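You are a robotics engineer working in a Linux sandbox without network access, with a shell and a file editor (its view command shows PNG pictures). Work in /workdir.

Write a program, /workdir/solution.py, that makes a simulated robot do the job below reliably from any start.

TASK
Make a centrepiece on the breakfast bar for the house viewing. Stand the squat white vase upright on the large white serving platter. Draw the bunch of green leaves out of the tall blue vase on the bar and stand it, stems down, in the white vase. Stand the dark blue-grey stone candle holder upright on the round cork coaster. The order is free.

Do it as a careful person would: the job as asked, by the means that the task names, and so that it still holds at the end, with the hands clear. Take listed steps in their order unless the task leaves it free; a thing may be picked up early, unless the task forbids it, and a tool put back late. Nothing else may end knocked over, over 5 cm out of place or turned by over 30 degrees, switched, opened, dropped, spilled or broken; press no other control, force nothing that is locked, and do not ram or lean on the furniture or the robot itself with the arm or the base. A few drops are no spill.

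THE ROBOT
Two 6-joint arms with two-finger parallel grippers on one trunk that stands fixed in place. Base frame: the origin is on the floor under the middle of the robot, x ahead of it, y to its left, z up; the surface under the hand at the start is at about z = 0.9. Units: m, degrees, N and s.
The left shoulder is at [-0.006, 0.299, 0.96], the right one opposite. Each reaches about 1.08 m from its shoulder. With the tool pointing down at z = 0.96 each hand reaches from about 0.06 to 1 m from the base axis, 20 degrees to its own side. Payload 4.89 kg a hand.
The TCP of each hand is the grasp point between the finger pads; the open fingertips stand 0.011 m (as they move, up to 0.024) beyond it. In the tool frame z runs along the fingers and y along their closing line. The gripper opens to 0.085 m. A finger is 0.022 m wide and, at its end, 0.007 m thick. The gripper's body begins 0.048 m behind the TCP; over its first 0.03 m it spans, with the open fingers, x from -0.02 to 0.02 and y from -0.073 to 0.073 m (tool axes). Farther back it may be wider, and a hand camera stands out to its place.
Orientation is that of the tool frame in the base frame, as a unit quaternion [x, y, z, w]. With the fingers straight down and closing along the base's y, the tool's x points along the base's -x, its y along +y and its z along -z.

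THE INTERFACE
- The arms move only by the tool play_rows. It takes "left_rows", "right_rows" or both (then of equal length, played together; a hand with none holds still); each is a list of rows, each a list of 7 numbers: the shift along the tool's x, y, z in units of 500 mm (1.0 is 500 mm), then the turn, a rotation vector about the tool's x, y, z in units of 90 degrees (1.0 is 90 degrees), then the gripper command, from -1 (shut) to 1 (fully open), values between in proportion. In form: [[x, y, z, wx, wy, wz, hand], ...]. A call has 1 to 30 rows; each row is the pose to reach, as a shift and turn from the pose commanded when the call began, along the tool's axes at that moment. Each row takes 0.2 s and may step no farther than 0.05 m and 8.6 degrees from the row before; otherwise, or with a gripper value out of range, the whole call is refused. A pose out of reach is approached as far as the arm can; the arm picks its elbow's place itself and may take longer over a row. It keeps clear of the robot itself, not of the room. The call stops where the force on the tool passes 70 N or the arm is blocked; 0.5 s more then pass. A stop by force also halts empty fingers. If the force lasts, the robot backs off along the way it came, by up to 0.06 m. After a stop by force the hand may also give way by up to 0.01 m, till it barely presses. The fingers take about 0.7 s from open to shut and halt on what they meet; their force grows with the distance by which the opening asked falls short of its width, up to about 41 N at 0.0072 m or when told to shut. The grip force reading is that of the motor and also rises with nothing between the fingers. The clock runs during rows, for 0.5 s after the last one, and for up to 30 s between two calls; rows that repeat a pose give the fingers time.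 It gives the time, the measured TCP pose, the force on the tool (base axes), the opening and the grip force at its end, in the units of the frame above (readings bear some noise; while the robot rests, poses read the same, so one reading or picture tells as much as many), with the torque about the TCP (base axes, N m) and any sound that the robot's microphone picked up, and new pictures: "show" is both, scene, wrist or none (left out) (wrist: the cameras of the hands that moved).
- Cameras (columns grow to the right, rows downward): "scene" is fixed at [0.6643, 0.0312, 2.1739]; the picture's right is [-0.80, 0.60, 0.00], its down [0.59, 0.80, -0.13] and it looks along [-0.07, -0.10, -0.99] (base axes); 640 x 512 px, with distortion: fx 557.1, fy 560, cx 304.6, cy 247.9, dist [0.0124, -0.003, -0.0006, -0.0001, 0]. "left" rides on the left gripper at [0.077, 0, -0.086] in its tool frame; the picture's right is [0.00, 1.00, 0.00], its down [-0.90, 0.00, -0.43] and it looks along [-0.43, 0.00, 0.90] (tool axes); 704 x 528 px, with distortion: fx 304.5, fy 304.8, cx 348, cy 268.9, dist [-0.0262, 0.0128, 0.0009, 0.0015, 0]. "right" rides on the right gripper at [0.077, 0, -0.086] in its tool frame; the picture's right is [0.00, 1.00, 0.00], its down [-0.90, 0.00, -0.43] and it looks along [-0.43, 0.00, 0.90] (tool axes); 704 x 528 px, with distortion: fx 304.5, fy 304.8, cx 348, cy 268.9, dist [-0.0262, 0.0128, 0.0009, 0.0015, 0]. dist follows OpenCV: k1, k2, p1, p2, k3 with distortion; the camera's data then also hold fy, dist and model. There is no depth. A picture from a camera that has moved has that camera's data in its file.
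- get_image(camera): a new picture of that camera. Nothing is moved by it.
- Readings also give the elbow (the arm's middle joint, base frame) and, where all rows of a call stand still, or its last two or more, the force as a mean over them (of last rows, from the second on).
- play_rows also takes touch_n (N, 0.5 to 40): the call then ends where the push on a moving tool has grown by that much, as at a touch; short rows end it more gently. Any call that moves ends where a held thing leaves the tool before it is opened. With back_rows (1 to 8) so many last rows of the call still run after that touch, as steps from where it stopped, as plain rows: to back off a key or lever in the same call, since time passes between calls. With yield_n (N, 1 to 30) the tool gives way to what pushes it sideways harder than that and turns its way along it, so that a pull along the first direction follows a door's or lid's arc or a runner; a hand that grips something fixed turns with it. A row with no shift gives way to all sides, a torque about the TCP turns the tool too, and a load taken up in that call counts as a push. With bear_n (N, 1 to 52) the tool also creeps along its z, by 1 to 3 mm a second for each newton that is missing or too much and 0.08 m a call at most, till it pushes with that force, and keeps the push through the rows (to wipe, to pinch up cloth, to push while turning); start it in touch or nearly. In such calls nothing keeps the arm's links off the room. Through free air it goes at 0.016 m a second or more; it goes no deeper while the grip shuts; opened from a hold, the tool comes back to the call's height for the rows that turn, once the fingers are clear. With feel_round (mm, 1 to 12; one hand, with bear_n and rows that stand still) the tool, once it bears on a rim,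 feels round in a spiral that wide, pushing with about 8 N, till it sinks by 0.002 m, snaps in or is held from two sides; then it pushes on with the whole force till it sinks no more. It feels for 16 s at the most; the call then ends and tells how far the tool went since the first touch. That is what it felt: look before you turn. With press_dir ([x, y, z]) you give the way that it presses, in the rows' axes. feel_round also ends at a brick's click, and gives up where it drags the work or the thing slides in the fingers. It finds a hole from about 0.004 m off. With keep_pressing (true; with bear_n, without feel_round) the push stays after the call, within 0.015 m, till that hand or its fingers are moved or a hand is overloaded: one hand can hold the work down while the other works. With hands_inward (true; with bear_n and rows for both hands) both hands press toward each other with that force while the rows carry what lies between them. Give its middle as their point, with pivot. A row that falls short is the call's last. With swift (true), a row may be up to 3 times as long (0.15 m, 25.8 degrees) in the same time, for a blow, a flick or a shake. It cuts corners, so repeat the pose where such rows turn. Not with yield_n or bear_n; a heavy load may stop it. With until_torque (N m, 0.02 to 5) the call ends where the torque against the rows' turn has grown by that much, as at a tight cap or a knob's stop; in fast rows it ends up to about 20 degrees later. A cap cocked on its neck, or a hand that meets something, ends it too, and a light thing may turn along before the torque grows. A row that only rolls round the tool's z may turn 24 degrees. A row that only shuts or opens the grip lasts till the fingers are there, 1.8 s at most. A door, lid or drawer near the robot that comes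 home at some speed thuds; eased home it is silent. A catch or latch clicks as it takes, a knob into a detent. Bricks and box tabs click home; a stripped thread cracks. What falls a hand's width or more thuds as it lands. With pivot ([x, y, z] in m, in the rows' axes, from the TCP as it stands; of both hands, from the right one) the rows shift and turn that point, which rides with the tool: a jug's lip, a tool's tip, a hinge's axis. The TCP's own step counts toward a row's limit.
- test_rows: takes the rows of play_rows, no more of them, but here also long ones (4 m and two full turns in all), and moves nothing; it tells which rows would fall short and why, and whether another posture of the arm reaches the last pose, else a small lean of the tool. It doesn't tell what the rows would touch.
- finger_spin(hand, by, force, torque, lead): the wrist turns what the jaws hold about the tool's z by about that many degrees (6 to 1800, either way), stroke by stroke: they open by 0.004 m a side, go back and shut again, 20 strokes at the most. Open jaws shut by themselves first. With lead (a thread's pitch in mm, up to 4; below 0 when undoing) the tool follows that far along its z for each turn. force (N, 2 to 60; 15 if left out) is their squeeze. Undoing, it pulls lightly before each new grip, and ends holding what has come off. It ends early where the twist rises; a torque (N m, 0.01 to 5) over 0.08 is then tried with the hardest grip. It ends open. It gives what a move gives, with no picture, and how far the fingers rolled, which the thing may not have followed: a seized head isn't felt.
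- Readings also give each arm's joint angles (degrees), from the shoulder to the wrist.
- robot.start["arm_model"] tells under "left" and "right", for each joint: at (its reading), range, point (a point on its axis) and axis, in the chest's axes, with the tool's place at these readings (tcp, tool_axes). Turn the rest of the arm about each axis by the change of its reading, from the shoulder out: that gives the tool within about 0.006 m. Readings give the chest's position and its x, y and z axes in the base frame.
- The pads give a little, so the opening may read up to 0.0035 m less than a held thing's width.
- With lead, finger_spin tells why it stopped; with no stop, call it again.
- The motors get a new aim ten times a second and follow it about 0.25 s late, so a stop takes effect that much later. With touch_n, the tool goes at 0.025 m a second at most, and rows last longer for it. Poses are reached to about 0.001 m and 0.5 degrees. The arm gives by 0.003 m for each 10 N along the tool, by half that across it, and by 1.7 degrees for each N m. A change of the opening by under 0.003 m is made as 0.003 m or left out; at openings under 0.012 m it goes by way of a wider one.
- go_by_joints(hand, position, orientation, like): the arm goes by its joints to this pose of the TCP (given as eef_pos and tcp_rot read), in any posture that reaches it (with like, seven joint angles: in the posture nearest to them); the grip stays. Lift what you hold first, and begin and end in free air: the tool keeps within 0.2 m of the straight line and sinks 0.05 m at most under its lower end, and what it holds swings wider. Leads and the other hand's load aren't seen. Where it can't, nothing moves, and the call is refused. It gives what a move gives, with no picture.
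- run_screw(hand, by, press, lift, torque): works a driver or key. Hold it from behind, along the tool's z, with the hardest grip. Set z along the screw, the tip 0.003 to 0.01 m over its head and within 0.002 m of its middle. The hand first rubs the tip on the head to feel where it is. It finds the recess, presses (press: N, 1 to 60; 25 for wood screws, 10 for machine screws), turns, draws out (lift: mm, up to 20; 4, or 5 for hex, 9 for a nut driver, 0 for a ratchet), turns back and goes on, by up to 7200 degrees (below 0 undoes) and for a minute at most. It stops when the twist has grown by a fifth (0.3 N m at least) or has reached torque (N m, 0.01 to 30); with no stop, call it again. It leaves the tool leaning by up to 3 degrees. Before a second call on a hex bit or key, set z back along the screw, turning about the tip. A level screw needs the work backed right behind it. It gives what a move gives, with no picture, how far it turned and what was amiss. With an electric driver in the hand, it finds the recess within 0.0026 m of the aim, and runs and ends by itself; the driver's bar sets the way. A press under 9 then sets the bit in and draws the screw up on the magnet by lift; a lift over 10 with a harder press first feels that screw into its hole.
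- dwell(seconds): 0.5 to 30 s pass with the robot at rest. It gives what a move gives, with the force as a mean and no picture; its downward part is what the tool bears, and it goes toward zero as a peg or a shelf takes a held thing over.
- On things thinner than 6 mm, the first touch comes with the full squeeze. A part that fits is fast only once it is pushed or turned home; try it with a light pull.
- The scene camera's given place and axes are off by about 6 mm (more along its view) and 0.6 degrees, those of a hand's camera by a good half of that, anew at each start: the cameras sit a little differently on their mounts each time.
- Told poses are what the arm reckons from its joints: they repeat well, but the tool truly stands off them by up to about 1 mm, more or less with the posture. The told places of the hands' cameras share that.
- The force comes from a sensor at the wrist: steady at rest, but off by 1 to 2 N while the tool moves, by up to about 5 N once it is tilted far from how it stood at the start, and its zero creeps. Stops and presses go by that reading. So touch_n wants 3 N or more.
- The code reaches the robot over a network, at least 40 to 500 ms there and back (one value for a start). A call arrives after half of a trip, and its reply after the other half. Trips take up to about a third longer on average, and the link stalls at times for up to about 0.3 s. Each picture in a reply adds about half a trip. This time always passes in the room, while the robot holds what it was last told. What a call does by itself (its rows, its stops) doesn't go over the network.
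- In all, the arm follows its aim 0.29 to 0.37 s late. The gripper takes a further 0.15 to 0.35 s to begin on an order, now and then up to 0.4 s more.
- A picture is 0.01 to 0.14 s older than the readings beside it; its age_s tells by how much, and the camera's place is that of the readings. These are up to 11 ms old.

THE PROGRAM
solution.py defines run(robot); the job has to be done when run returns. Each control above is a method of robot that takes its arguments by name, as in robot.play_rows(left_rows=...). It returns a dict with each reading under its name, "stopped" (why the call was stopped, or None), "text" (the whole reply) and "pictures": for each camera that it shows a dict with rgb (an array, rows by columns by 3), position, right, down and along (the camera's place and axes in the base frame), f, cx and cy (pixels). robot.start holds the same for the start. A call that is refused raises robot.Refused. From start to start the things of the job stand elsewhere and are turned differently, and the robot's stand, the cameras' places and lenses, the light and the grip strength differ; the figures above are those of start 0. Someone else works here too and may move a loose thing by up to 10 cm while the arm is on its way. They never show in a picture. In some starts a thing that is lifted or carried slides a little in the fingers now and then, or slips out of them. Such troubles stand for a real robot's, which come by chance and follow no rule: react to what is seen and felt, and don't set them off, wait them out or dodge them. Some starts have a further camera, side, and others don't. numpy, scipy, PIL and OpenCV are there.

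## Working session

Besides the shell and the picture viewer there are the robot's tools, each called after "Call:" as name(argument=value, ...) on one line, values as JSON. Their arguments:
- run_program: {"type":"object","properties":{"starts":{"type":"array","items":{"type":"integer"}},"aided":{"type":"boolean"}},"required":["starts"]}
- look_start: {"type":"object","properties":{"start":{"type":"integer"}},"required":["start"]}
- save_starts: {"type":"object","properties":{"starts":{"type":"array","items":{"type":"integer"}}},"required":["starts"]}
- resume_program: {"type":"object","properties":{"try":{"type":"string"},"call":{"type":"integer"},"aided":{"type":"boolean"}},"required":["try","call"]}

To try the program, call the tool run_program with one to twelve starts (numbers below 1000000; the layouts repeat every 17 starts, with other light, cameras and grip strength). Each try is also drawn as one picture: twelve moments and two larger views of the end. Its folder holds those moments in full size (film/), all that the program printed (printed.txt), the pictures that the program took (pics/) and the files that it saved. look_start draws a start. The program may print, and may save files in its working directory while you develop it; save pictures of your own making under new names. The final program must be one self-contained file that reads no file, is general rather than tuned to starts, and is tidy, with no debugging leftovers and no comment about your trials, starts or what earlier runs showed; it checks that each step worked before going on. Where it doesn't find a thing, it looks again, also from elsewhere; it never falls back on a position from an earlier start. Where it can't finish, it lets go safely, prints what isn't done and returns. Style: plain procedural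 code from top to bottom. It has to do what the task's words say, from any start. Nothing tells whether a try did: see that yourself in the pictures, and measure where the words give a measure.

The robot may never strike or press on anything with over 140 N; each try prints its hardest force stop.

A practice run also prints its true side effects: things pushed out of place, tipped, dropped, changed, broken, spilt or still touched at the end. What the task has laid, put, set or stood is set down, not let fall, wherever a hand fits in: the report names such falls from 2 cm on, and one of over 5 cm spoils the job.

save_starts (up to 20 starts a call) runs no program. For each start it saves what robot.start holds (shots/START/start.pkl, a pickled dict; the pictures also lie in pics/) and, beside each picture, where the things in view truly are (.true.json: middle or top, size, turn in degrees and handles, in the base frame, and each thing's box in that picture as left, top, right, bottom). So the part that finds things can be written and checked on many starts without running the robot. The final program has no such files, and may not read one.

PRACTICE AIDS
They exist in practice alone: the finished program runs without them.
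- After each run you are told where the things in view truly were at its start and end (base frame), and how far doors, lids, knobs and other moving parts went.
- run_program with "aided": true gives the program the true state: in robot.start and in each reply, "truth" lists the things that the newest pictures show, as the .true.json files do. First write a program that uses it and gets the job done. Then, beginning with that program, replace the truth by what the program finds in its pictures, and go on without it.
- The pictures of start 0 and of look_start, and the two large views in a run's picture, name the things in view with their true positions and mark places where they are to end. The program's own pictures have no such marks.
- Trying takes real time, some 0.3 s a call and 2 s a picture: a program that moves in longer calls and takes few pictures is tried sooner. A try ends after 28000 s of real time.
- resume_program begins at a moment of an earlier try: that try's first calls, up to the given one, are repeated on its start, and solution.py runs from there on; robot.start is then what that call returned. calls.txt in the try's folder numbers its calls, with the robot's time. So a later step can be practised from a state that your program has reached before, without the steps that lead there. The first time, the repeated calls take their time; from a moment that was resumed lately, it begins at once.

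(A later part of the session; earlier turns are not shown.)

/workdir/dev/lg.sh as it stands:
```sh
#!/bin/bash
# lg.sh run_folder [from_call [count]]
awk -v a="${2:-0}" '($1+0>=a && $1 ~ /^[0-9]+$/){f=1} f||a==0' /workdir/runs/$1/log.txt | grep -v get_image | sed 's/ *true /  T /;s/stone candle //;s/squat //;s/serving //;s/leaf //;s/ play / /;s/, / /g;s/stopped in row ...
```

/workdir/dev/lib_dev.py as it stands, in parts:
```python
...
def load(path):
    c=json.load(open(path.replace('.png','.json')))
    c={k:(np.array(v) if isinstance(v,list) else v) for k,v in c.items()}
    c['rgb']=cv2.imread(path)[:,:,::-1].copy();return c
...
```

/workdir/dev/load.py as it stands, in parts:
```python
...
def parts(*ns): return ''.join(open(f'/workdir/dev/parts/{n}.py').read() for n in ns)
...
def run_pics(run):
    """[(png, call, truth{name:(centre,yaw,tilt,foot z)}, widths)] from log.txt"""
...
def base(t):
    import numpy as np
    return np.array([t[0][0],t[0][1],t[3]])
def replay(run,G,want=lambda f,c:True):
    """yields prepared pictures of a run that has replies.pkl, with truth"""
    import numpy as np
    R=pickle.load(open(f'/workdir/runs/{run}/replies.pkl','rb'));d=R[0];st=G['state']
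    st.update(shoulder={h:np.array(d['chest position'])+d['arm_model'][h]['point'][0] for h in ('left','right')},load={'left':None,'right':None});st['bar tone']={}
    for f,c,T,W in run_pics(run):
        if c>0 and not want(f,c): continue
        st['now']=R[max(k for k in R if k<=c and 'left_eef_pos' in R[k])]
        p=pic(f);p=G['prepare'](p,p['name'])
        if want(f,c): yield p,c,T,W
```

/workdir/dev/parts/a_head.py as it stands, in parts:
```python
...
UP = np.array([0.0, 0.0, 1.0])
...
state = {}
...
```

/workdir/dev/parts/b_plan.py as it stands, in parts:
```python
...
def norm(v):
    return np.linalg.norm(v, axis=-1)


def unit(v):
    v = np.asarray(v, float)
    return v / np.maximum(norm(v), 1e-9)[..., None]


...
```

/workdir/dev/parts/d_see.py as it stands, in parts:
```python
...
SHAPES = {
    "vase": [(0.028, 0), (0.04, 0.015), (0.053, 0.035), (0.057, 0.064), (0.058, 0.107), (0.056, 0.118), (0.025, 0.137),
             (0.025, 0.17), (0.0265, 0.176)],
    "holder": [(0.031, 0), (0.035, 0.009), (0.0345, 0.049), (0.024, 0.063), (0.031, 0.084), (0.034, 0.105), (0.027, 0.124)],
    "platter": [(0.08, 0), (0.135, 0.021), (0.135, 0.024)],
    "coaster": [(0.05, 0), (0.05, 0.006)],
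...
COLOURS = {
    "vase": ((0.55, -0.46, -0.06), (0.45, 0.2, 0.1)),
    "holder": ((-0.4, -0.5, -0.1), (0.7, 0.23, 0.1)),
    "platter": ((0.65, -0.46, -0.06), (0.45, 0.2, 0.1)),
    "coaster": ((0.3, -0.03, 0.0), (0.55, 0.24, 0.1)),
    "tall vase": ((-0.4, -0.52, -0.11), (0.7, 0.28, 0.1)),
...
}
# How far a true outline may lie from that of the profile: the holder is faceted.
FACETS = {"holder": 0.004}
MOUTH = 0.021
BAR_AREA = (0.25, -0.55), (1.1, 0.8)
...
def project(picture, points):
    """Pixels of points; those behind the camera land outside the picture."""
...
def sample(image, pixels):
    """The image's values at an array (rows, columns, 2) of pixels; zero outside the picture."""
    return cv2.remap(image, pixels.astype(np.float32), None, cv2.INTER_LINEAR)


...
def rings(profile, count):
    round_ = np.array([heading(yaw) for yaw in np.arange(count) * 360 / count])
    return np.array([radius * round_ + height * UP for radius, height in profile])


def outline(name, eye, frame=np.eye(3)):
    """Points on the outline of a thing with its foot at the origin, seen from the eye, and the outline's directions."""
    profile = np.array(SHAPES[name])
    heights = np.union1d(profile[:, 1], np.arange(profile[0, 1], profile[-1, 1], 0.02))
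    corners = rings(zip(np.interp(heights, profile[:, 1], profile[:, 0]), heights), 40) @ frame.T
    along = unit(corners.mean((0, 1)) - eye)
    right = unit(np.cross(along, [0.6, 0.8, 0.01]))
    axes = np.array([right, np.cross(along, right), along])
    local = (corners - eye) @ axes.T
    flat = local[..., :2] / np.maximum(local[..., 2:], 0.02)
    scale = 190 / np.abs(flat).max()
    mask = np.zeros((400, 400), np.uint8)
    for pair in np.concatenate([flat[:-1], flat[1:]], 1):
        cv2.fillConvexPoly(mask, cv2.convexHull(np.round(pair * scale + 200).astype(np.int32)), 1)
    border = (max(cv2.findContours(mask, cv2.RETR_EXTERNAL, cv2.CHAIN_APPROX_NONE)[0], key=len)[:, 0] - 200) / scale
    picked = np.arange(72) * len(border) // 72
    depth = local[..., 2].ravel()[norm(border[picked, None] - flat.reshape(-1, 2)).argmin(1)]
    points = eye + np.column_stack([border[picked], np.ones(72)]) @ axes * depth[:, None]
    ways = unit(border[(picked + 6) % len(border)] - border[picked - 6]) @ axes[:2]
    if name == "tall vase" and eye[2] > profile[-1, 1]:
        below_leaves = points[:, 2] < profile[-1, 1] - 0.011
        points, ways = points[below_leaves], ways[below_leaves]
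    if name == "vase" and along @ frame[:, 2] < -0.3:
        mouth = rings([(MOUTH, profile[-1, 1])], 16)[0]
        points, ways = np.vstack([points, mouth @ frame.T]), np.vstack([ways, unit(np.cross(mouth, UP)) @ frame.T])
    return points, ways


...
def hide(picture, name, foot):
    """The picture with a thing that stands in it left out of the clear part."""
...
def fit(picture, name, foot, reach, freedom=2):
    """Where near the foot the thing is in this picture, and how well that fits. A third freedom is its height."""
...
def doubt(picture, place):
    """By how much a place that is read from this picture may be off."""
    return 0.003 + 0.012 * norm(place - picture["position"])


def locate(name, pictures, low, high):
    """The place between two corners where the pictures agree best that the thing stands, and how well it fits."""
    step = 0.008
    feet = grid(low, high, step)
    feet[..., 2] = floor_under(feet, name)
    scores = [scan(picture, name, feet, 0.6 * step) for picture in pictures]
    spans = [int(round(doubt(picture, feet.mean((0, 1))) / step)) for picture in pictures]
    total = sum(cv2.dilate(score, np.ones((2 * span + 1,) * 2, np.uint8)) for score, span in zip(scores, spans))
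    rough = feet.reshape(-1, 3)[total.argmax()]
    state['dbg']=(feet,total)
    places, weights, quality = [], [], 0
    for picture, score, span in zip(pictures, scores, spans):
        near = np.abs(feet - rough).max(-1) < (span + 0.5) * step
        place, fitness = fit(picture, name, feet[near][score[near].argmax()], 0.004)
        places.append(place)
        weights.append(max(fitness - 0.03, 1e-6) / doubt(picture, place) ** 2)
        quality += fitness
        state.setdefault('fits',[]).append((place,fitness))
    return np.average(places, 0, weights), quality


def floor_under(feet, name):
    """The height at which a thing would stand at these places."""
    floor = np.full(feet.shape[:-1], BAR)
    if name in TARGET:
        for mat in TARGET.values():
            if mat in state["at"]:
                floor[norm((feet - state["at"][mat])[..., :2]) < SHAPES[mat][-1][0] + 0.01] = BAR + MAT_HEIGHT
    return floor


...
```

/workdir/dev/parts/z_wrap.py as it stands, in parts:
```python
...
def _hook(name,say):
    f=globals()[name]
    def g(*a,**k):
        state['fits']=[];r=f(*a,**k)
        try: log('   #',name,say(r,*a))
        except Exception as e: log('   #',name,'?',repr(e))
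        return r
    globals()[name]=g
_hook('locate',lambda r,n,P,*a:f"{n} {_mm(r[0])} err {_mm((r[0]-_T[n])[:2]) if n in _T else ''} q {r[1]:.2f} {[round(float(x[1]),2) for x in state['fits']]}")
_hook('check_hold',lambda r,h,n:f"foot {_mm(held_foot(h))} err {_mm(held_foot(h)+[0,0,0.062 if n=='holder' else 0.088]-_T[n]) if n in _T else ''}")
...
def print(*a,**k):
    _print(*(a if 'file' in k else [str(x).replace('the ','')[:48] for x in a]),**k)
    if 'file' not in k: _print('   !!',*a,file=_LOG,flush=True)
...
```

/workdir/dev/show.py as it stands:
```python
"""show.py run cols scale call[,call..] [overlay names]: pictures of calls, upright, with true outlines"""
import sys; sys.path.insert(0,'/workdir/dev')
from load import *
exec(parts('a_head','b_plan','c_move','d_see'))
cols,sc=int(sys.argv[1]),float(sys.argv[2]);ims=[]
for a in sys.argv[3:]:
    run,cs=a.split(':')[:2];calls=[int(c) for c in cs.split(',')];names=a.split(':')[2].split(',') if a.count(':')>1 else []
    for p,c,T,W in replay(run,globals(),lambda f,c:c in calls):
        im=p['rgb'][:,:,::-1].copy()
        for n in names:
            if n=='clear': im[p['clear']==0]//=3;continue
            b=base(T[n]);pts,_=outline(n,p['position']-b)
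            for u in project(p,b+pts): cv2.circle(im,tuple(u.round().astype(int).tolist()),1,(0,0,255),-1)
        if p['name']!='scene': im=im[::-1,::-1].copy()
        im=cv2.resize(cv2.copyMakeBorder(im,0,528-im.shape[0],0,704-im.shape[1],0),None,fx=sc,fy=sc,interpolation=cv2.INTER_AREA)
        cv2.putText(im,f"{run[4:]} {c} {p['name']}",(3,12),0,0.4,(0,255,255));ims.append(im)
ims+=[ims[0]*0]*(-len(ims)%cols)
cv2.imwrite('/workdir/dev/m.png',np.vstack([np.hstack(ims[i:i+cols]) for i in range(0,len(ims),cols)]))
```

```bash
cd /workdir; F='T tea\|locate [tpc].* q [01]\.[5-9]\|foliage'; echo S10; grep 'locate holder\|plan_carry holder\|!!' runs/016_start10/log.txt | grep -v ', 0\.' | cut -c1-100 | head -30; echo S12; dev/lg.sh 016_start12 36 900 | grep -v "$F" | grep -v 'locate [hc]\|left [12] .*1\.3[78]\|right [12] .*1\.3[78]' | cut -c1-115 | head -120
```

```text
S10
   # plan_carry holder 6.2 right p30 y-30 y70
   # locate holder [674, -221, 900] err [-10, 1] q 0.43 [0.43]
   # locate holder [686, -226, 900] err [2, -4] q 0.39 [0.39]
   !! the holder has moved by 0.013 m
   # plan_carry holder 6.2 right p30 y-20 y70
   # locate holder [678, -222, 900] err [-6, 0] q 0.42 [0.42]
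   # locate holder [685, -225, 900] err [1, -3] q 0.38 [0.38]
   !! the holder has moved by 0.008 m
   # plan_carry holder 6.2 right p30 y-20 y70
   # locate holder [678, -222, 900] err [-6, 0] q 0.42 [0.42]
   # locate holder [685, -225, 900] err [1, -3] q 0.37 [0.37]
   !! the holder has moved by 0.008 m
   # plan_carry holder 6.2 right p30 y-20 y70
   # locate holder [678, -223, 900] err [-6, -1] q 0.42 [0.42]
   # locate holder [686, -226, 900] err [2, -4] q 0.38 [0.38]
   !! the holder has moved by 0.009 m
   # plan_carry holder 6.2 right p30 y-20 y70
   # locate holder [677, -222, 900] err [-7, 0] q 0.42 [0.42]
   # locate holder [686, -226, 900] err [2, -4] q 0.38 [0.38]
   !! the holder has moved by 0.010 m
   # plan_carry holder 6.0 left p45 y-10 y100
   # locate holder [684, -222, 900] err [0, 0] q 0.42 [0.42]
   # locate holder [691, -224, 900] err [7, -2] q 0.40 [0.4]
   !! the holder has moved by 0.007 m
   # plan_carry holder 6.2 right p30 y-20 y70
   # locate holder [675, -221, 900] err [-9, 1] q 0.42 [0.42]
   # locate holder [686, -225, 900] err [2, -3] q 0.39 [0.39]
   !! the holder has moved by 0.012 m
   # plan_carry holder 6.0 left p45 y-10 y100
   # locate holder [685, -224, 900] err [1, -2] q 0.43 [0.43]
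S12
   # check_hold foot [516 189 939] err [-4 -3 -4]
37 71.2 right 7 [0.4856 0.2866 1.0401] F [0.5 -0.3 -6.6] w 0.0671 31.9   
  T holder [0.495 0.292 1.005] -22.0 0 0.943
  T holder [0.495 0.292 1.004] -22.0 0 0.942
   # check_hold foot [491 291 940] err [-4 -1 -2]
39 74.2 right 7 [0.4621 0.3851 1.0395] F [0.4 -0.2 -6.7] w 0.0671 31.8   
  T holder [0.47 0.392 1.004] -15.0 0 0.942
  T holder [0.471 0.392 1.004] -15.0 0 0.941
   # check_hold foot [467 388 939] err [-4 -4 -3]
41 77.1 right 7 [0.4404 0.4843 1.04] F [-0.3 -0.3 -7.2] w 0.0671 31.0   
  T holder [0.448 0.492 1.004] -7.0 0 0.942
   # check_hold foot [445 489 938] err [-3 -3 -4]
  T holder [0.447 0.492 1.004] -7.0 0 0.942
45 80.5 right 3 [0.4339 0.4755 1.0403] F [0.0 0.1 -6.6] w 0.0671 31.4   
  T holder [0.441 0.483 1.005] -7.0 0 0.942
46 83.2 right 8 [0.4337 0.4753 1.0036] F [-0.6 0.6 -4.2] w 0.0671 31.4  touch STOP touch
  T holder [0.441 0.483 0.968] -7.0 0 0.906
  T coaster [0.443 0.482 0.903] -94.0 0 0.9
47 85.0 right 2 [0.4337 0.4755 1.0037] F [-0.6 0.3 -0.5] w 0.0851 0.1   
48 87.4 right 7 [0.3793 0.4104 1.0887] F [0.0 -0.3 -1.0] w 0.0851 0.1   
51 95.1 right 24 [0.4182 -0.3805 1.3779] F [0.4 -0.6 -0.2] w 0.0851 0.1   
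   # locate tall vase [755 -385 900] err [-3 -4] q 0.39 [0.0 -0.13 0.17 0.35]
   # locate vase [766 -241 900] err [-2 -1] q 0.96 [0.0 0.49 0.41 0.06]
   # plan_carry vase 6.7 left p30 y-30 y0
55 110.0 left 19 [0.6752 -0.1902 1.1212] F [-0.4 0.4 -0.7] w 0.0851 0.0   
   # locate vase [780 -237 900] err [12 3] q 0.15 [0.15]
57 112.9 left 6 [0.7354 -0.2112 1.0903] F [0.3 -0.1 0.4] w 0.0851 0.1   
   # locate vase [766 -235 900] err [-2 5] q 0.12 [0.12]
   !! the vase is not to be seen where it was
59 115.0 left 2 [0.7354 -0.211 1.0904] F [0.7 -0.3 0.6] w 0.0851 0.0   
60 117.4 left 7 [0.6452 -0.1593 1.1501] F [1.1 -0.5 -1.3] w 0.0851 0.1   
62 122.6 left 18 [0.4197 0.3796 1.3826] F [0.3 0.1 -0.2] w 0.0851 0.1   
   # locate vase [767 -240 900] err [-1 0] q 1.23 [0.19 0.49 0.41 0.14]
   # plan_carry vase 6.6 left p37 y-30 y-20
67 139.1 left 19 [0.6805 -0.193 1.1323] F [0.3 0.2 -0.2] w 0.0851 0.1   
   # locate vase [770 -238 900] err [2 2] q 0.21 [0.21]
69 141.9 left 6 [0.7289 -0.2142 1.0968] F [0.7 0.0 0.4] w 0.0851 0.1   
   # locate vase [768 -237 900] err [0 3] q 0.11 [0.11]
   !! the vase is not to be seen where it was
71 144.1 left 2 [0.7289 -0.2143 1.0968] F [0.6 -0.1 0.2] w 0.0851 0.0   
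72 146.4 left 7 [0.6454 -0.1655 1.1686] F [1.2 0.1 -1.1] w 0.0851 0.0   
74 151.5 left 18 [0.4212 0.3801 1.3793] F [0.5 -0.1 -0.7] w 0.0851 0.1   
   # locate vase [769 -240 900] err [1 0] q 1.23 [0.26 0.49 0.4 0.09]
   # plan_carry vase 6.4 left p37 y-30 y-30
79 168.6 left 19 [0.6867 -0.1911 1.1333] F [0.5 0.5 -0.7] w 0.0851 0.2   
   # locate vase [769 -237 900] err [1 3] q 0.23 [0.23]
81 171.2 left 5 [0.7278 -0.2128 1.0957] F [0.2 0.2 -0.2] w 0.0851 0.2   
   # locate vase [768 -237 900] err [0 3] q 0.15 [0.15]
83 173.9 left 5 [0.768 -0.2374 1.0603] F [0.6 0.4 0.0] w 0.0851 0.0   
84 176.5 left 2 [0.7675 -0.2374 1.0606] F [0.8 0.8 0.0] w 0.0553 31.3   
  T vase [0.768 -0.239 0.988] -90.0 0 0.9
85 177.6 left 1 [0.7676 -0.2374 1.0606] F [0.8 0.9 -0.1] w 0.0553 31.5   
  T vase [0.768 -0.239 0.988] -90.0 1 0.9
86 180.5 left 7 [0.7249 -0.2111 1.1056] F [0.5 -0.9 1.4] w 0.0036 28.2   STOP the held thing left the tool
  T vase [0.745 -0.229 0.993] -95.0 13 0.889
   !! the left hand was stopped: STOP the held thing left the tool
87 183.0 left 7 [0.6431 -0.1625 1.1761] F [0.8 -0.2 -4.6] w 0.0032 27.8   
  T vase [0.661 -0.177 1.063] -97.0 14 0.958
  T vase [0.661 -0.177 1.062] -97.0 13 0.958
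89 185.9 left 2 [0.6428 -0.1628 1.1764] F [0.2 -0.1 0.1] w 0.0851 0.1   
  T vase [0.767 -0.052 0.964] -16.0 106 0.862
90 190.5 left 18 [0.4196 0.3808 1.3777] F [0.4 0.6 -0.6] w 0.0851 0.1   
  T vase [0.814 -0.111 0.957] -37.0 88 0.883
   # locate tall vase [755 -380 900] err [-3 1] q 0.44 [-0.12 -0.15 0.38 0.32]
   # locate vase [603 792 900] err [-211 903] q 0.19 [0.0 0.09 0.05 0.05]
95 204.9 left 6 [0.3804 0.2404 1.3595] F [1.3 1.1 0.2] w 0.0851 0.0   
96 207.1 right 6 [0.379 -0.2405 1.3603] F [0.1 -0.4 -0.3] w 0.0851 0.0   
   # locate vase [925 459 900] err [111 570] q 0.28 [0.0 0.11 0.12 -0.07 0.11 -0.01 0.01]
100 215.0 left 8 [0.4207 0.3003 1.4193] F [0.6 0.0 0.0] w 0.0851 0.0   
101 217.6 right 8 [0.4211 -0.3 1.4196] F [0.0 -0.5 -0.8] w 0.0851 0.0   
   # locate vase [600 791 900] err [-214 902] q 0.37 [0.0 0.09 0.05 0.05 0.1 -0.05 0.0 0.09 0.04 0.0]
   # plan_carry vase 5.6 left p45 y110 y40
105 230.2 left 20 [0.6291 0.7112 1.1452] F [-0.1 -1.7 0.8] w 0.0851 0.1   
   # locate vase [646 695 900] err [-168 806] q -0.02 [-0.02]
   !! the vase is not to be seen where it was
107 232.3 left 2 [0.6292 0.7112 1.1451] F [-0.1 -1.4 0.7] w 0.0851 0.0   
108 234.6 left 7 [0.6587 0.631 1.2301] F [0.4 -0.8 0.0] w 0.0851 0.1   
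110 240.3 left 21 [0.419 0.3809 1.3804] F [0.9 0.3 -0.8] w 0.0851 0.1   
111 242.3 right 5 [0.4192 -0.38 1.3803] F [-0.4 -0.4 0.0] w 0.0851 0.0   
   # locate vase [928 463 900] err [114 574] q 0.18 [0.0 0.11 0.1 -0.03]
115 253.5 left 6 [0.3798 0.2395 1.3608] F [0.5 1.0 -0.3] w 0.0851 0.1   
116 255.7 right 6 [0.3804 -0.2397 1.3595] F [0.0 -0.6 -0.1] w 0.0851 0.1   
   # locate vase [791 -108 900] err [-23 3] q 0.27 [0.0 0.18 0.04 -0.14 0.19 0.05 -0.04]
120 263.6 left 8 [0.4203 0.3002 1.4198] F [0.6 -0.5 -0.2] w 0.0851 0.1   
121 266.2 right 8 [0.4195 -0.301 1.4201] F [-0.1 -0.4 -0.5] w 0.0851 0.0   
   # locate vase [790 -108 900] err [-24 3] q 0.20 [0.0 0.18 0.04 -0.14 0.19 0.05 -0.04 0.18 -0.11 -0.14]
   !! not found on the bar: vase
125 275.2 left 5 [0.4193 0.3796 1.3797] F [0.4 0.3 -0.3] w 0.0851 0.1   
126 277.2 right 5 [0.4199 -0.3793 1.3804] F [-0.3 -0.3 -0.3] w 0.0851 0.1   
   # locate vase [931 462 900] err [117 573] q 0.15 [0.11 0.11 -0.07]
130 285.9 left 6 [0.38 0.2398 1.3604] F [1.3 0.4 0.2] w 0.0851 0.0   
131 288.0 right 6 [0.3795 -0.2398 1.3595] F [0.0 -0.8 -0.4] w 0.0851 0.2   
   # locate vase [791 -108 900] err [-23 3] q 0.29 [0.18 0.03 -0.12 0.18 0.06 -0.04]
135 295.3 left 8 [0.4197 0.3 1.42] F [0.4 -0.3 -1.0] w 0.0851 0.0   
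136 297.8 right 8 [0.4202 -0.3002 1.4199] F [0.2 -0.9 -0.3] w 0.0851 0.0   
   # locate vase [791 -109 900] err [-23 2] q 0.24 [0.18 0.03 -0.12 0.18 0.06 -0.04 0.18 -0.11 -0.11]
   !! not found on the bar: vase
   !! not done
cpu 90.783963725
```

```bash
cd /workdir; F='T tea\|locate [tpc].* q [01]\.[5-9]\|foliage'; dev/lg.sh 016_start9 78 900 | grep -v "$F" | cut -c1-115 | head -50; grep -h 'locate vase' runs/01[56]*/log.txt | grep -v ', -\?0\.' | awk '{print $(NF-1)}' | sort -n | tr '\n' ' '; python3 dev/show.py 4 0.6 016_start12:56,58,80,82:vase 016_start9:87,88
```

```text
78 131.4 right 14 [0.4143 0.1229 1.3891] F [-1.3 2.2 1.3] w 0.071 30.7   
  T bunch [0.428 0.148 1.342] -64.0 8 1.145
79 132.8 right 3 [0.4144 0.1226 1.3595] F [-1.3 2.6 1.5] w 0.071 30.4   
  T bunch [0.428 0.147 1.313] -64.0 8 1.115
80 137.9 left 21 [0.5612 0.2078 1.215] F [-4.2 -1.7 -0.3] w 0.085 0.0   
   # locate vase [421 132 906] err [3 4] q 0.40 [0.4]
   # sight_stem [409 141 1128] [ 0.03 -0.04  1.  ] 0.49
82 142.1 left 13 [0.3895 0.2878 1.215] F [-3.3 0.0 -0.3] w 0.085 0.0   
   # locate vase [415 132 906] err [-3 4] q 0.36 [0.36]
   # sight_stem [414 124 1141] [0.13 0.02 0.99] 0.44
   # measure_stem foot [413 142 1137] axis [0.135 0.012 0.991] mouth [416 129 1080] intool [223 17 9]
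84 145.0 right 6 [0.386 0.107 1.3261] F [-0.7 3.0 2.0] w 0.071 30.6   
  T bunch [0.406 0.132 1.282] -64.0 0 1.097
   !! no clear route for the left hand
85 149.1 left 12 [0.4191 0.3805 1.3799] F [-0.5 0.0 -0.1] w 0.085 0.1   
  T bunch [0.406 0.133 1.281] -64.0 0 1.097
Traceback (most recent call last):
  File "solution.py" line 972 in run
    next_step(steps)
    ~~~~~~~~~^^^^^^^
  File "solution.py" line 937 in next_step
    stand_bunch("right")
    ~~~~~~~~~~~^^^^^^^^^
  File "solution.py" line 895 in stand_bunch
    mouth = measure_stem(hand)
  File "solution.py" line 1009 in g
    state['fits']=[];r=f(*a,**k)
                       ~^^^^^^^^
  File "solution.py" line 838 in measure_stem
    travel(OTHER[hand] view posts())
    ~~~~~~^^^^^^^^^^^^^^^^^^^^^^^^^^^^
  File "solution.py" line 217 in travel
    raise Trouble(f"no clear route for the {hand} hand")
<run_path>.Trouble: no clear route for the left hand

During handling of the above exception another exception occurred:

Traceback (most recent call last):
  File "solution.py" line 1027 in run
    try: _run(p)
         ~~~~^^^
  File "solution.py" line 975 in run
    make_safe()
    ~~~~~~~~~^^
  File "solution.py" line 950 in make_safe
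    return_bunch(hand)
    ~~~~~~~~~~~~^^^^^^
  File "solution.py" line 912 in return_bunch
    hover_with_bunch(hand "tall vase")
    ~~~~~~~~~~~~~~~~^^^^^^^^^^^^^^^^^^^
-0.02 0.11 0.12 0.12 0.15 0.15 0.18 0.19 0.19 0.20 0.20 0.21 0.22 0.23 0.23 0.23 0.23 0.23 0.23 0.23 0.23 0.24 0.24 0.25 0.25 0.25 0.26 0.26 0.28 0.30 0.30 0.30 0.30 0.31 0.31 0.31 0.31 0.31 0.31 0.32 0.32 0.32 0.32 0.33 0.33 0.33 0.34 0.34 0.34 0.34 0.34 0.36 0.36 0.36 0.36 0.36 0.37 0.37 0.37 0.37 0.38 0.38 0.38 0.38 0.39 0.40 0.41 0.41 0.43 0.43 0.44 0.44 0.45 
```

View /workdir/dev/m.png

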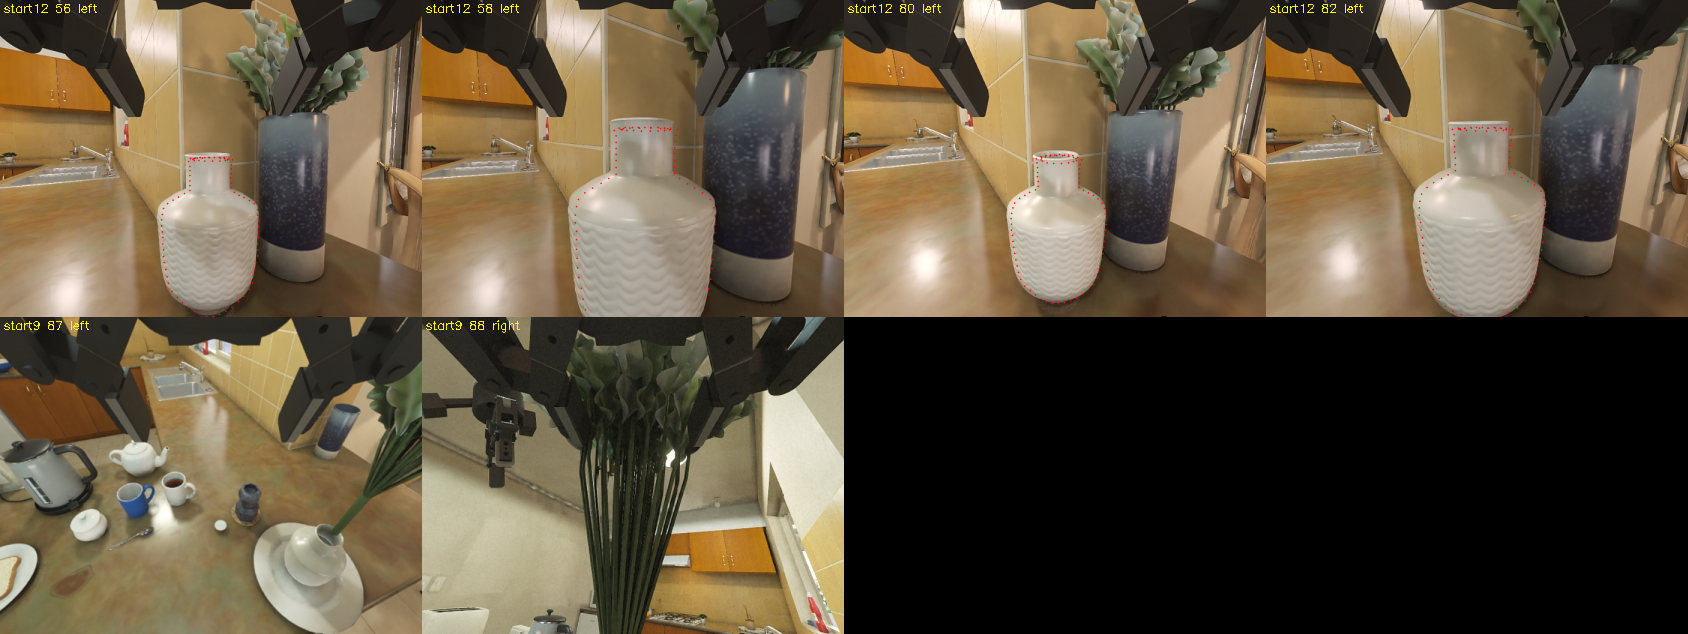

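```bash
cd /workdir; for r in 7 8; do dev/lg.sh 016_start$r 0 900 | grep -B4 -A7 'STOP the held' | grep -v '!!\|#' | cut -c1-110; echo; done
cat > dev/t20.py <<'E'
import sys,os; sys.path.insert(0,'/workdir/dev')
from load import *
exec(parts('a_head','b_plan','c_move','d_see','e_job'))
state['at']={};S=[]
for run in sorted(glob.glob('runs/01[456]*')):
    run=run[5:];pp=run_pics(run);calls=[]
    for f,c,T,W in pp:
        if 'scene' in f or 'vase' not in T or T['vase'][2]>2: continue
        j=json.load(open(f[:-4]+'.json'));d=T['vase'][0]-j['position']
        if norm(d)<0.4 and unit(d)@j['along']>0.8: calls.append(c)
    for p,c,T,W in replay(run,globals(),lambda f,c:c in calls):
        S.append((run,c,{k:v for k,v in p.items() if k!='rgb'},base(T['vase']),W[p['name']]))
pickle.dump(S,open('/tmp/vase.pkl','wb'));print(len(S))
R=[]
for run,c,p,b,w in S:
    pts,ways=outline('vase',p['position']-b);px=project(p,b+pts*[0.85,0.85,0.97])[None];cl=sample(p['clear'],px)[0]>0.5
    R.append(np.percentile(sample(p['tones'],px)[0][cl],[20,50,80],0))
R=np.array(R)
for i in range(3): print(np.percentile(R[:,i],[0,10,50,90,100],0).round(2).tolist())
E
python3 dev/t20.py
```

```text
59 127.9 left 5 [0.9288 0.0018 1.0602] F [-2.3 1.9 2.0] w 0.0852 0.1   
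60 130.7 left 2 [0.9285 0.002 1.061] F [-2.2 4.1 1.9] w 0.0552 40.9   
  T vase [0.931 0.003 0.989] 59.0 1 0.899
61 132.0 left 1 [0.9285 0.002 1.061] F [-2.5 4.0 1.6] w 0.0552 41.2   
62 134.5 left 7 [0.8802 0.0016 1.1011] F [-2.0 1.9 1.8] w 0.0 3.8   STOP the held thing left the tool
  T vase [0.909 0.001 0.988] 56.0 0 0.9
63 137.0 left 7 [0.7953 0.0017 1.1857] F [-2.2 2.7 0.7] w 0.0 33.1   
65 140.2 left 2 [0.7954 0.0019 1.1857] F [-2.2 2.6 0.6] w 0.0852 0.1   
66 144.7 left 17 [0.4198 0.379 1.3801] F [-1.0 0.3 0.0] w 0.0852 0.0   
67 146.1 right 2 [0.42 -0.38 1.3802] F [-0.6 0.6 1.8] w 0.0852 0.0   

10 21.5 left 6 [0.6826 -0.218 0.9973] F [2.1 -2.1 -1.2] w 0.0853 0.2   
11 23.9 left 2 [0.6823 -0.2183 0.997] F [2.0 -2.3 -1.1] w 0.0667 40.0   
  T holder [0.685 -0.218 0.962] -68.0 0 0.9
12 25.1 left 1 [0.6823 -0.2183 0.997] F [1.8 -2.2 -1.3] w 0.0667 39.4   
13 27.9 left 7 [0.6321 -0.2171 1.0469] F [1.9 0.2 2.9] w 0.0087 14.2   STOP the held thing left the tool
  T holder [0.657 -0.235 0.962] -68.0 0 0.9
14 30.3 left 7 [0.5461 -0.2173 1.1293] F [2.5 -2.1 -1.7] w 0.0 28.4   
  T holder [0.657 -0.236 0.962] -71.0 0 0.9
16 32.9 left 2 [0.5462 -0.2173 1.1292] F [2.5 -1.7 -1.7] w 0.0853 0.0   
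17 37.7 left 19 [0.4187 0.3791 1.3819] F [1.1 -1.1 -0.5] w 0.0853 0.0   
18 39.1 right 2 [0.4203 -0.3799 1.3798] F [0.6 -0.1 -0.6] w 0.0853 0.1   

210
[[-0.93, -0.56, -0.14], [-0.53, -0.53, -0.1], [0.25, -0.5, -0.07], [0.49, -0.44, -0.06], [0.68, -0.4, -0.05]]
[[-0.64, -0.53, -0.13], [-0.06, -0.49, -0.08], [0.42, -0.45, -0.06], [0.58, -0.39, -0.05], [0.75, -0.32, -0.04]]
[[-0.57, -0.5, -0.12], [0.38, -0.46, -0.07], [0.55, -0.39, -0.05], [0.69, -0.3, -0.03], [0.81, -0.21, 0.05]]
```

```bash
cd /workdir; cat > dev/t21.py <<'E'
"""vase close-ups: profile and colours"""
import sys,os; sys.path.insert(0,'/workdir/dev')
from load import *
exec(parts('a_head','b_plan','c_move','d_see','e_job'))
state['at']={};S=[s for s in pickle.load(open('/tmp/vase.pkl','rb'))][::2]
def ev(tag):
    Q=[];E=[]
    for run,c,p,b,w in S:
        f,q=fit(p,'vase',b,0.005,3 if b[2]>0.91 else 2);Q.append(q);E.append(norm((f-b)[:2])*1000)
    print(tag,np.percentile(Q,[0,5,25,50,90]).round(2),np.percentile(E,[50,90,100]).round(1),flush=True)
ev('old')
COLOURS['vase']=((0.35,-0.45,-0.06),(0.85,0.2,0.1));ev('wide')
old=SHAPES['vase']
for tag,pr in dict(a=old[:6]+[(0.0265,0.138),(0.0265,0.176)],b=[(0.028,0),(0.04,0.015),(0.053,0.035),(0.057,0.064),(0.0585,0.107),(0.056,0.12),(0.0262,0.14),(0.0262,0.17),(0.027,0.177)],
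  c=[(0.03,0),(0.043,0.013),(0.054,0.035),(0.058,0.064),(0.0585,0.107),(0.057,0.118),(0.0262,0.138),(0.0262,0.176)]).items():
    SHAPES['vase']=pr;ev(tag)
SHAPES['vase']=old;FACETS['vase']=0.003;ev('facet3')
E
python3 dev/t21.py
```

```text
old [-0.29 -0.23  0.07  0.16  0.39] [ 4.2  9.4 17.9]
wide [-0.24 -0.14  0.15  0.24  0.39] [ 4.2  7.7 13.9]
a [-0.23 -0.13  0.15  0.23  0.39] [ 4.3  7.6 16.5]
b [-0.23 -0.14  0.16  0.22  0.41] [ 4.1  8.2 16.5]
c [-0.24 -0.14  0.16  0.24  0.38] [ 4.   7.3 14.8]
facet3 [-0.22 -0.1   0.22  0.31  0.44] [ 4.3  8.9 16.3]
```

```bash
cd /workdir; cat > dev/t22.py <<'E'
import sys,os; sys.path.insert(0,'/workdir/dev')
from load import *
exec(parts('a_head','b_plan','c_move','d_see','e_job'))
state['at']={};S=[s for s in pickle.load(open('/tmp/vase.pkl','rb'))][::2]
COLOURS['vase']=((0.35,-0.45,-0.06),(0.85,0.2,0.1));FACETS['vase']=0.003
R=[]
for run,c,p,b,w in S:
    f,q=fit(p,'vase',b,0.005,3 if b[2]>0.91 else 2);R.append((q,run,c,p,f,b))
R.sort(key=lambda r:r[0]);ims=[]
for q,run,c,p,f,b in R[:40:3][:12]:
    im=cv2.imread(p['file']);pts,_=outline('vase',p['position']-f);im[p['clear']==0]//=2
    for u in project(p,f+pts): cv2.circle(im,tuple(u.round().astype(int).tolist()),2,(0,0,255),-1)
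    im=cv2.resize(im[::-1,::-1],None,fx=.55,fy=.55,interpolation=cv2.INTER_AREA);cv2.putText(im,f"{run[4:]} {c} {q:.2f}",(3,12),0,0.45,(0,255,255));ims.append(im)
cv2.imwrite('dev/m.png',np.vstack([np.hstack(ims[i:i+4]) for i in (0,4,8)]))
E
python3 dev/t22.py
```

```text
(no output)
```

View /workdir/dev/m.png

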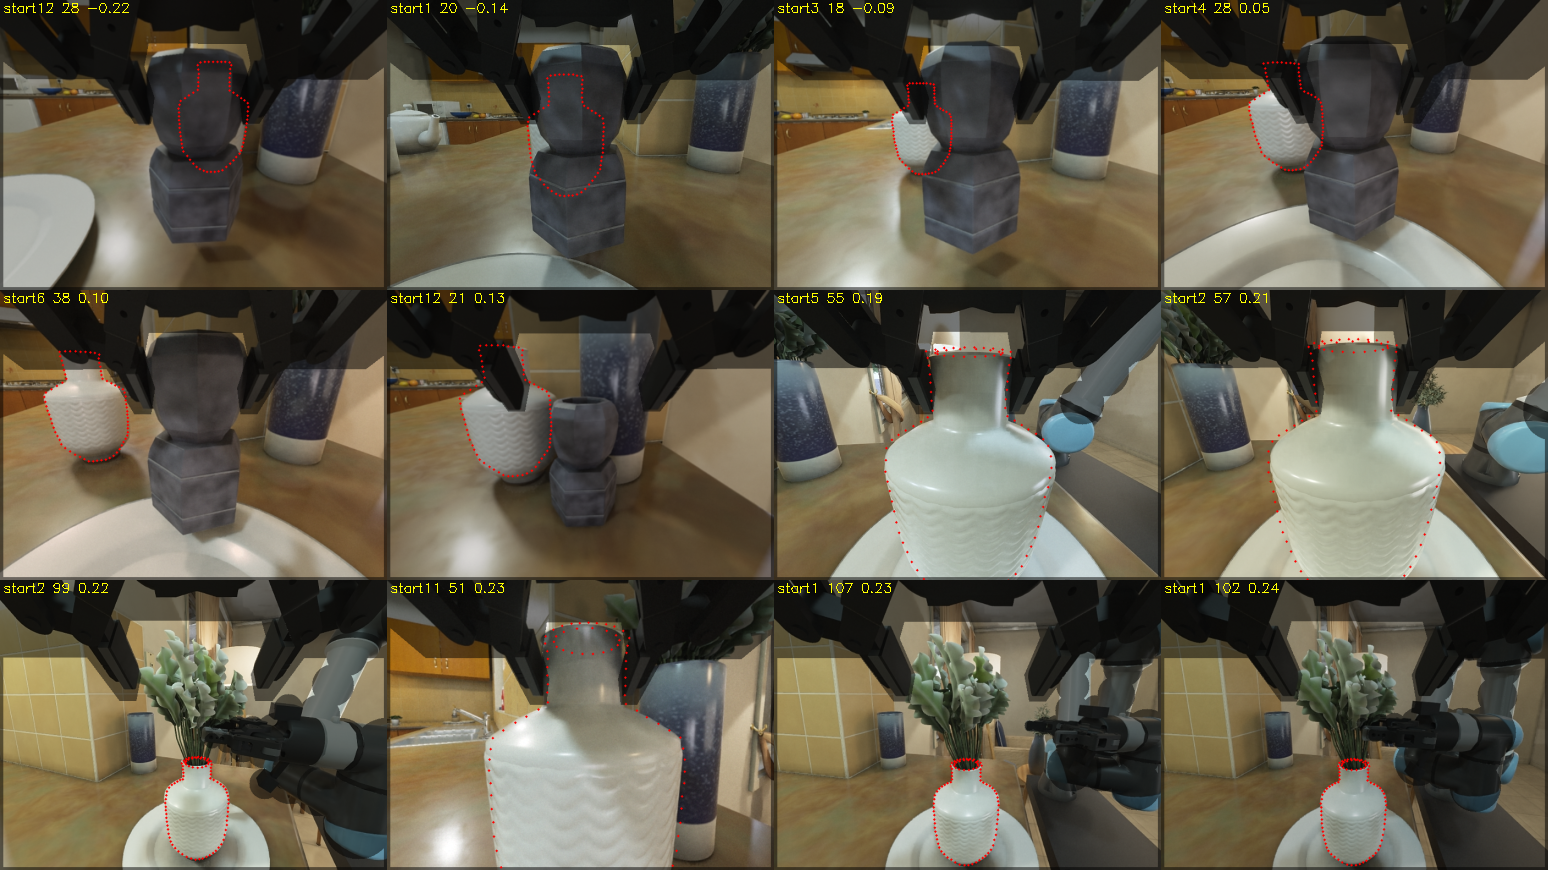

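```bash
cd /workdir; python3 - <<'E'
p='dev/parts/d_see.py';s=open(p).read()
s=s.replace('"vase": ((0.55, -0.46, -0.06), (0.45, 0.2, 0.1))','"vase": ((0.45, -0.45, -0.06), (0.8, 0.2, 0.1))')
s=s.replace('''# How far a true outline may lie from that of the profile: the holder is faceted.
FACETS = {"holder": 0.004}''','''# How far a true outline may lie from that of the profile, for things with facets or a relief.
FACETS = {"holder": 0.004, "vase": 0.003}''')
s=s.replace('''[(0.028, 0), (0.04, 0.015), (0.053, 0.035), (0.057, 0.064), (0.058, 0.107), (0.056, 0.118), (0.025, 0.137),
             (0.025, 0.17), (0.0265, 0.176)]''','''[(0.03, 0), (0.043, 0.013), (0.054, 0.035), (0.058, 0.064), (0.0585, 0.107), (0.057, 0.118), (0.026, 0.138),
             (0.026, 0.176)]''')
s=s.replace('''    if name == "vase" and along @ frame[:, 2] < -0.3:
        mouth = rings([(MOUTH, profile[-1, 1])], 16)[0]
        points, ways = np.vstack([points, mouth @ frame.T]), np.vstack([ways, unit(np.cross(mouth, UP)) @ frame.T])''','''    if name == "vase" and unit(eye - profile[-1, 1] * UP)[2] > 0.3:
        mouth = rings([(MOUTH, profile[-1, 1])], 16)[0]
        points, ways = np.vstack([points, mouth]), np.vstack([ways, unit(np.cross(mouth, UP))])''')
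a=s.index("    state['dbg']");b=s.index('def floor_under')
s=s[:a]+'''    fits = []
    for picture, score, span in zip(pictures, scores, spans):
        near = np.abs(feet - rough).max(-1) < (span + 0.5) * step
        fits.append(fit(picture, name, feet[near][score[near].argmax()], 0.004))
    weights = [max(quality - 0.03, 1e-6) / doubt(picture, place) ** 2 for picture, (place, quality) in zip(pictures, fits)]
    return np.average([place for place, _ in fits], 0, weights), sum(sorted(quality for _, quality in fits)[-2:])


'''+s[b:]
s=s.replace('''"""The place between two corners where the pictures agree best that the thing stands, and how well it fits."""''','''"""The place between two corners where the pictures agree best that the thing stands, and the two best fits' sum."""''')
open(p,'w').write(s)
p='dev/parts/z_wrap.py';s=open(p).read()
s=s.replace("_hook('locate'","""_fit=fit
def fit(*a,**k):
    r=_fit(*a,**k);state.setdefault('fits',[]).append(r);return r
_hook('locate'""")
open(p,'w').write(s)
E
cat > dev/surveys.py <<'E'
"""cache the first-lookout surveys of runs: /tmp/surv.pkl"""
import sys,os; sys.path.insert(0,'/workdir/dev')
from load import *
exec(parts('a_head','b_plan','c_move','d_see','e_job'))
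S=[]
for run in sorted(sum((glob.glob('runs/'+g) for g in sys.argv[1:]),[])):
    run=run[5:];pp=run_pics(run);trip=[]
    for a,b,c in zip(pp,pp[1:],pp[2:]):
        if 'scene' in a[0] and 'left' in b[0] and 'right' in c[0] and a[1]>0 and c[1]==a[1]+2:
            if all(norm(np.array(json.load(open(x[0][:-4]+'.json'))['position'])[2]-1.43)<9 if 0 else json.load(open(x[0][:-4]+'.json'))['position'][2]>1.38 for x in (b,c)): trip.append(a[1])
    trip=trip[:1]+trip[1:][-3:];calls=[t+i for t in trip for i in range(3)]
    A=list(replay(run,globals(),lambda f,c:c in calls))
    for i in range(0,len(A),3):
        S.append((run,A[i][1],[dict(a[0],rgb=None,tones=a[0]['tones'].astype(np.float16),clear=a[0]['clear'].astype(np.uint8)) for a in A[i:i+3]],A[i+2][2]))
pickle.dump(S,open('/tmp/surv.pkl','wb'));print(len(S))
E
python3 dev/surveys.py '01[456]*'
cat > dev/t23.py <<'E'
import sys,os; sys.path.insert(0,'/workdir/dev')
from load import *
exec(parts('a_head','b_plan','c_move','d_see','e_job').replace("    rough = feet","    if state.get('mask') is not None: total[norm((feet-state['mask'])[...,:2])<0.06]=-9\n    rough = feet"))
S=pickle.load(open('/tmp/surv.pkl','rb'))
for name in sys.argv[1:]:
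  O=[]
  for run,c,P,T in S:
    P=[dict(p,tones=p['tones'].astype(np.float32),clear=p['clear'].astype(np.float32)) for p in P]
    if T['vase'][2]>5: continue
    at=state['at']={k:base(v) for k,v in T.items()};at.setdefault('tall vase',at.get('tall',at['bunch']+[0.008,-0.011,-0.006]))
    for th in ('bunch','vase','holder'):
        if th==name: break
        P=[hide(p,th,at[th]) for p in P]
    state['mask']=None;b,q=locate(name,P,*BAR_AREA);state['mask']=at[name];b2,q2=locate(name,P,*BAR_AREA)
    cov=any(norm((at[t]-at[name])[:2])<0.05 for t in ('bunch','vase','holder') if t!=name and not(t=='vase' and name=='bunch'))
    O.append((q,norm((b-at[name])[:2])*1000,q2,cov,run[4:],c))
  for cov in (0,1):
    o=np.array([x[:3] for x in O if x[3]==cov])
    if len(o): print(name,'covered' if cov else 'free',len(o),'q',np.sort(o[:,0])[[0,1,2,len(o)//2]].round(2),'err',np.sort(o[:,1])[[len(o)//2,-3,-2,-1]].round(),'false',np.sort(o[:,2])[[len(o)//2,-2,-1]].round(2),flush=True)
E
(python3 dev/t23.py vase coaster > dev/o.txt 2>&1 & python3 dev/t23.py holder platter "tall vase" > dev/o2.txt 2>&1; wait); cat dev/o.txt dev/o2.txt
```

```text
55
vase free 42 q [0.55 0.57 0.58 0.89] err [4. 8. 8. 8.] false [0.25 0.31 0.32]
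vase covered 10 q [0.23 0.25 0.27 0.33] err [  5.   6. 743. 909.] false [0.24 0.28 0.3 ]
coaster free 17 q [0.59 0.6  0.61 0.77] err [4. 7. 8. 8.] false [0.23 0.25 0.3 ]
coaster covered 35 q [0.14 0.2  0.2  0.3 ] err [  3. 542. 576. 577.] false [0.17 0.28 0.29]
holder free 52 q [0.52 0.52 0.53 0.81] err [3. 7. 7. 7.] false [0.16 0.26 0.28]
platter free 29 q [0.99 1.   1.01 1.19] err [4. 6. 6. 6.] false [0.01 0.24 0.25]
platter covered 23 q [0.77 0.77 0.79 0.96] err [2. 5. 6. 6.] false [0.   0.14 0.15]
<string>:363: RuntimeWarning: Mean of empty slice.
numpy/_core/_methods.py:136: RuntimeWarning: invalid value encountered in divide
  ret = um.true_divide(
Traceback (most recent call last):
  File "/workdir/dev/t23.py", line 14, in <module>
    state['mask']=None;b,q=locate(name,P,*BAR_AREA);state['mask']=at[name];b2,q2=locate(name,P,*BAR_AREA)
                           ~~~~~~^^^^^^^^^^^^^^^^^^
  File "<string>", line 425, in locate
  File "<string>", line 390, in scan
  File "<string>", line 364, in evidence
  File "<string>", line 364, in <genexpr>
  File "<string>", line 276, in sample
cv2.error: OpenCV(4.12.0) /io/opencv/modules/imgproc/src/imgwarp.cpp:1703: error: (-215:Assertion failed) !_map1.empty() in function 'remap'
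```

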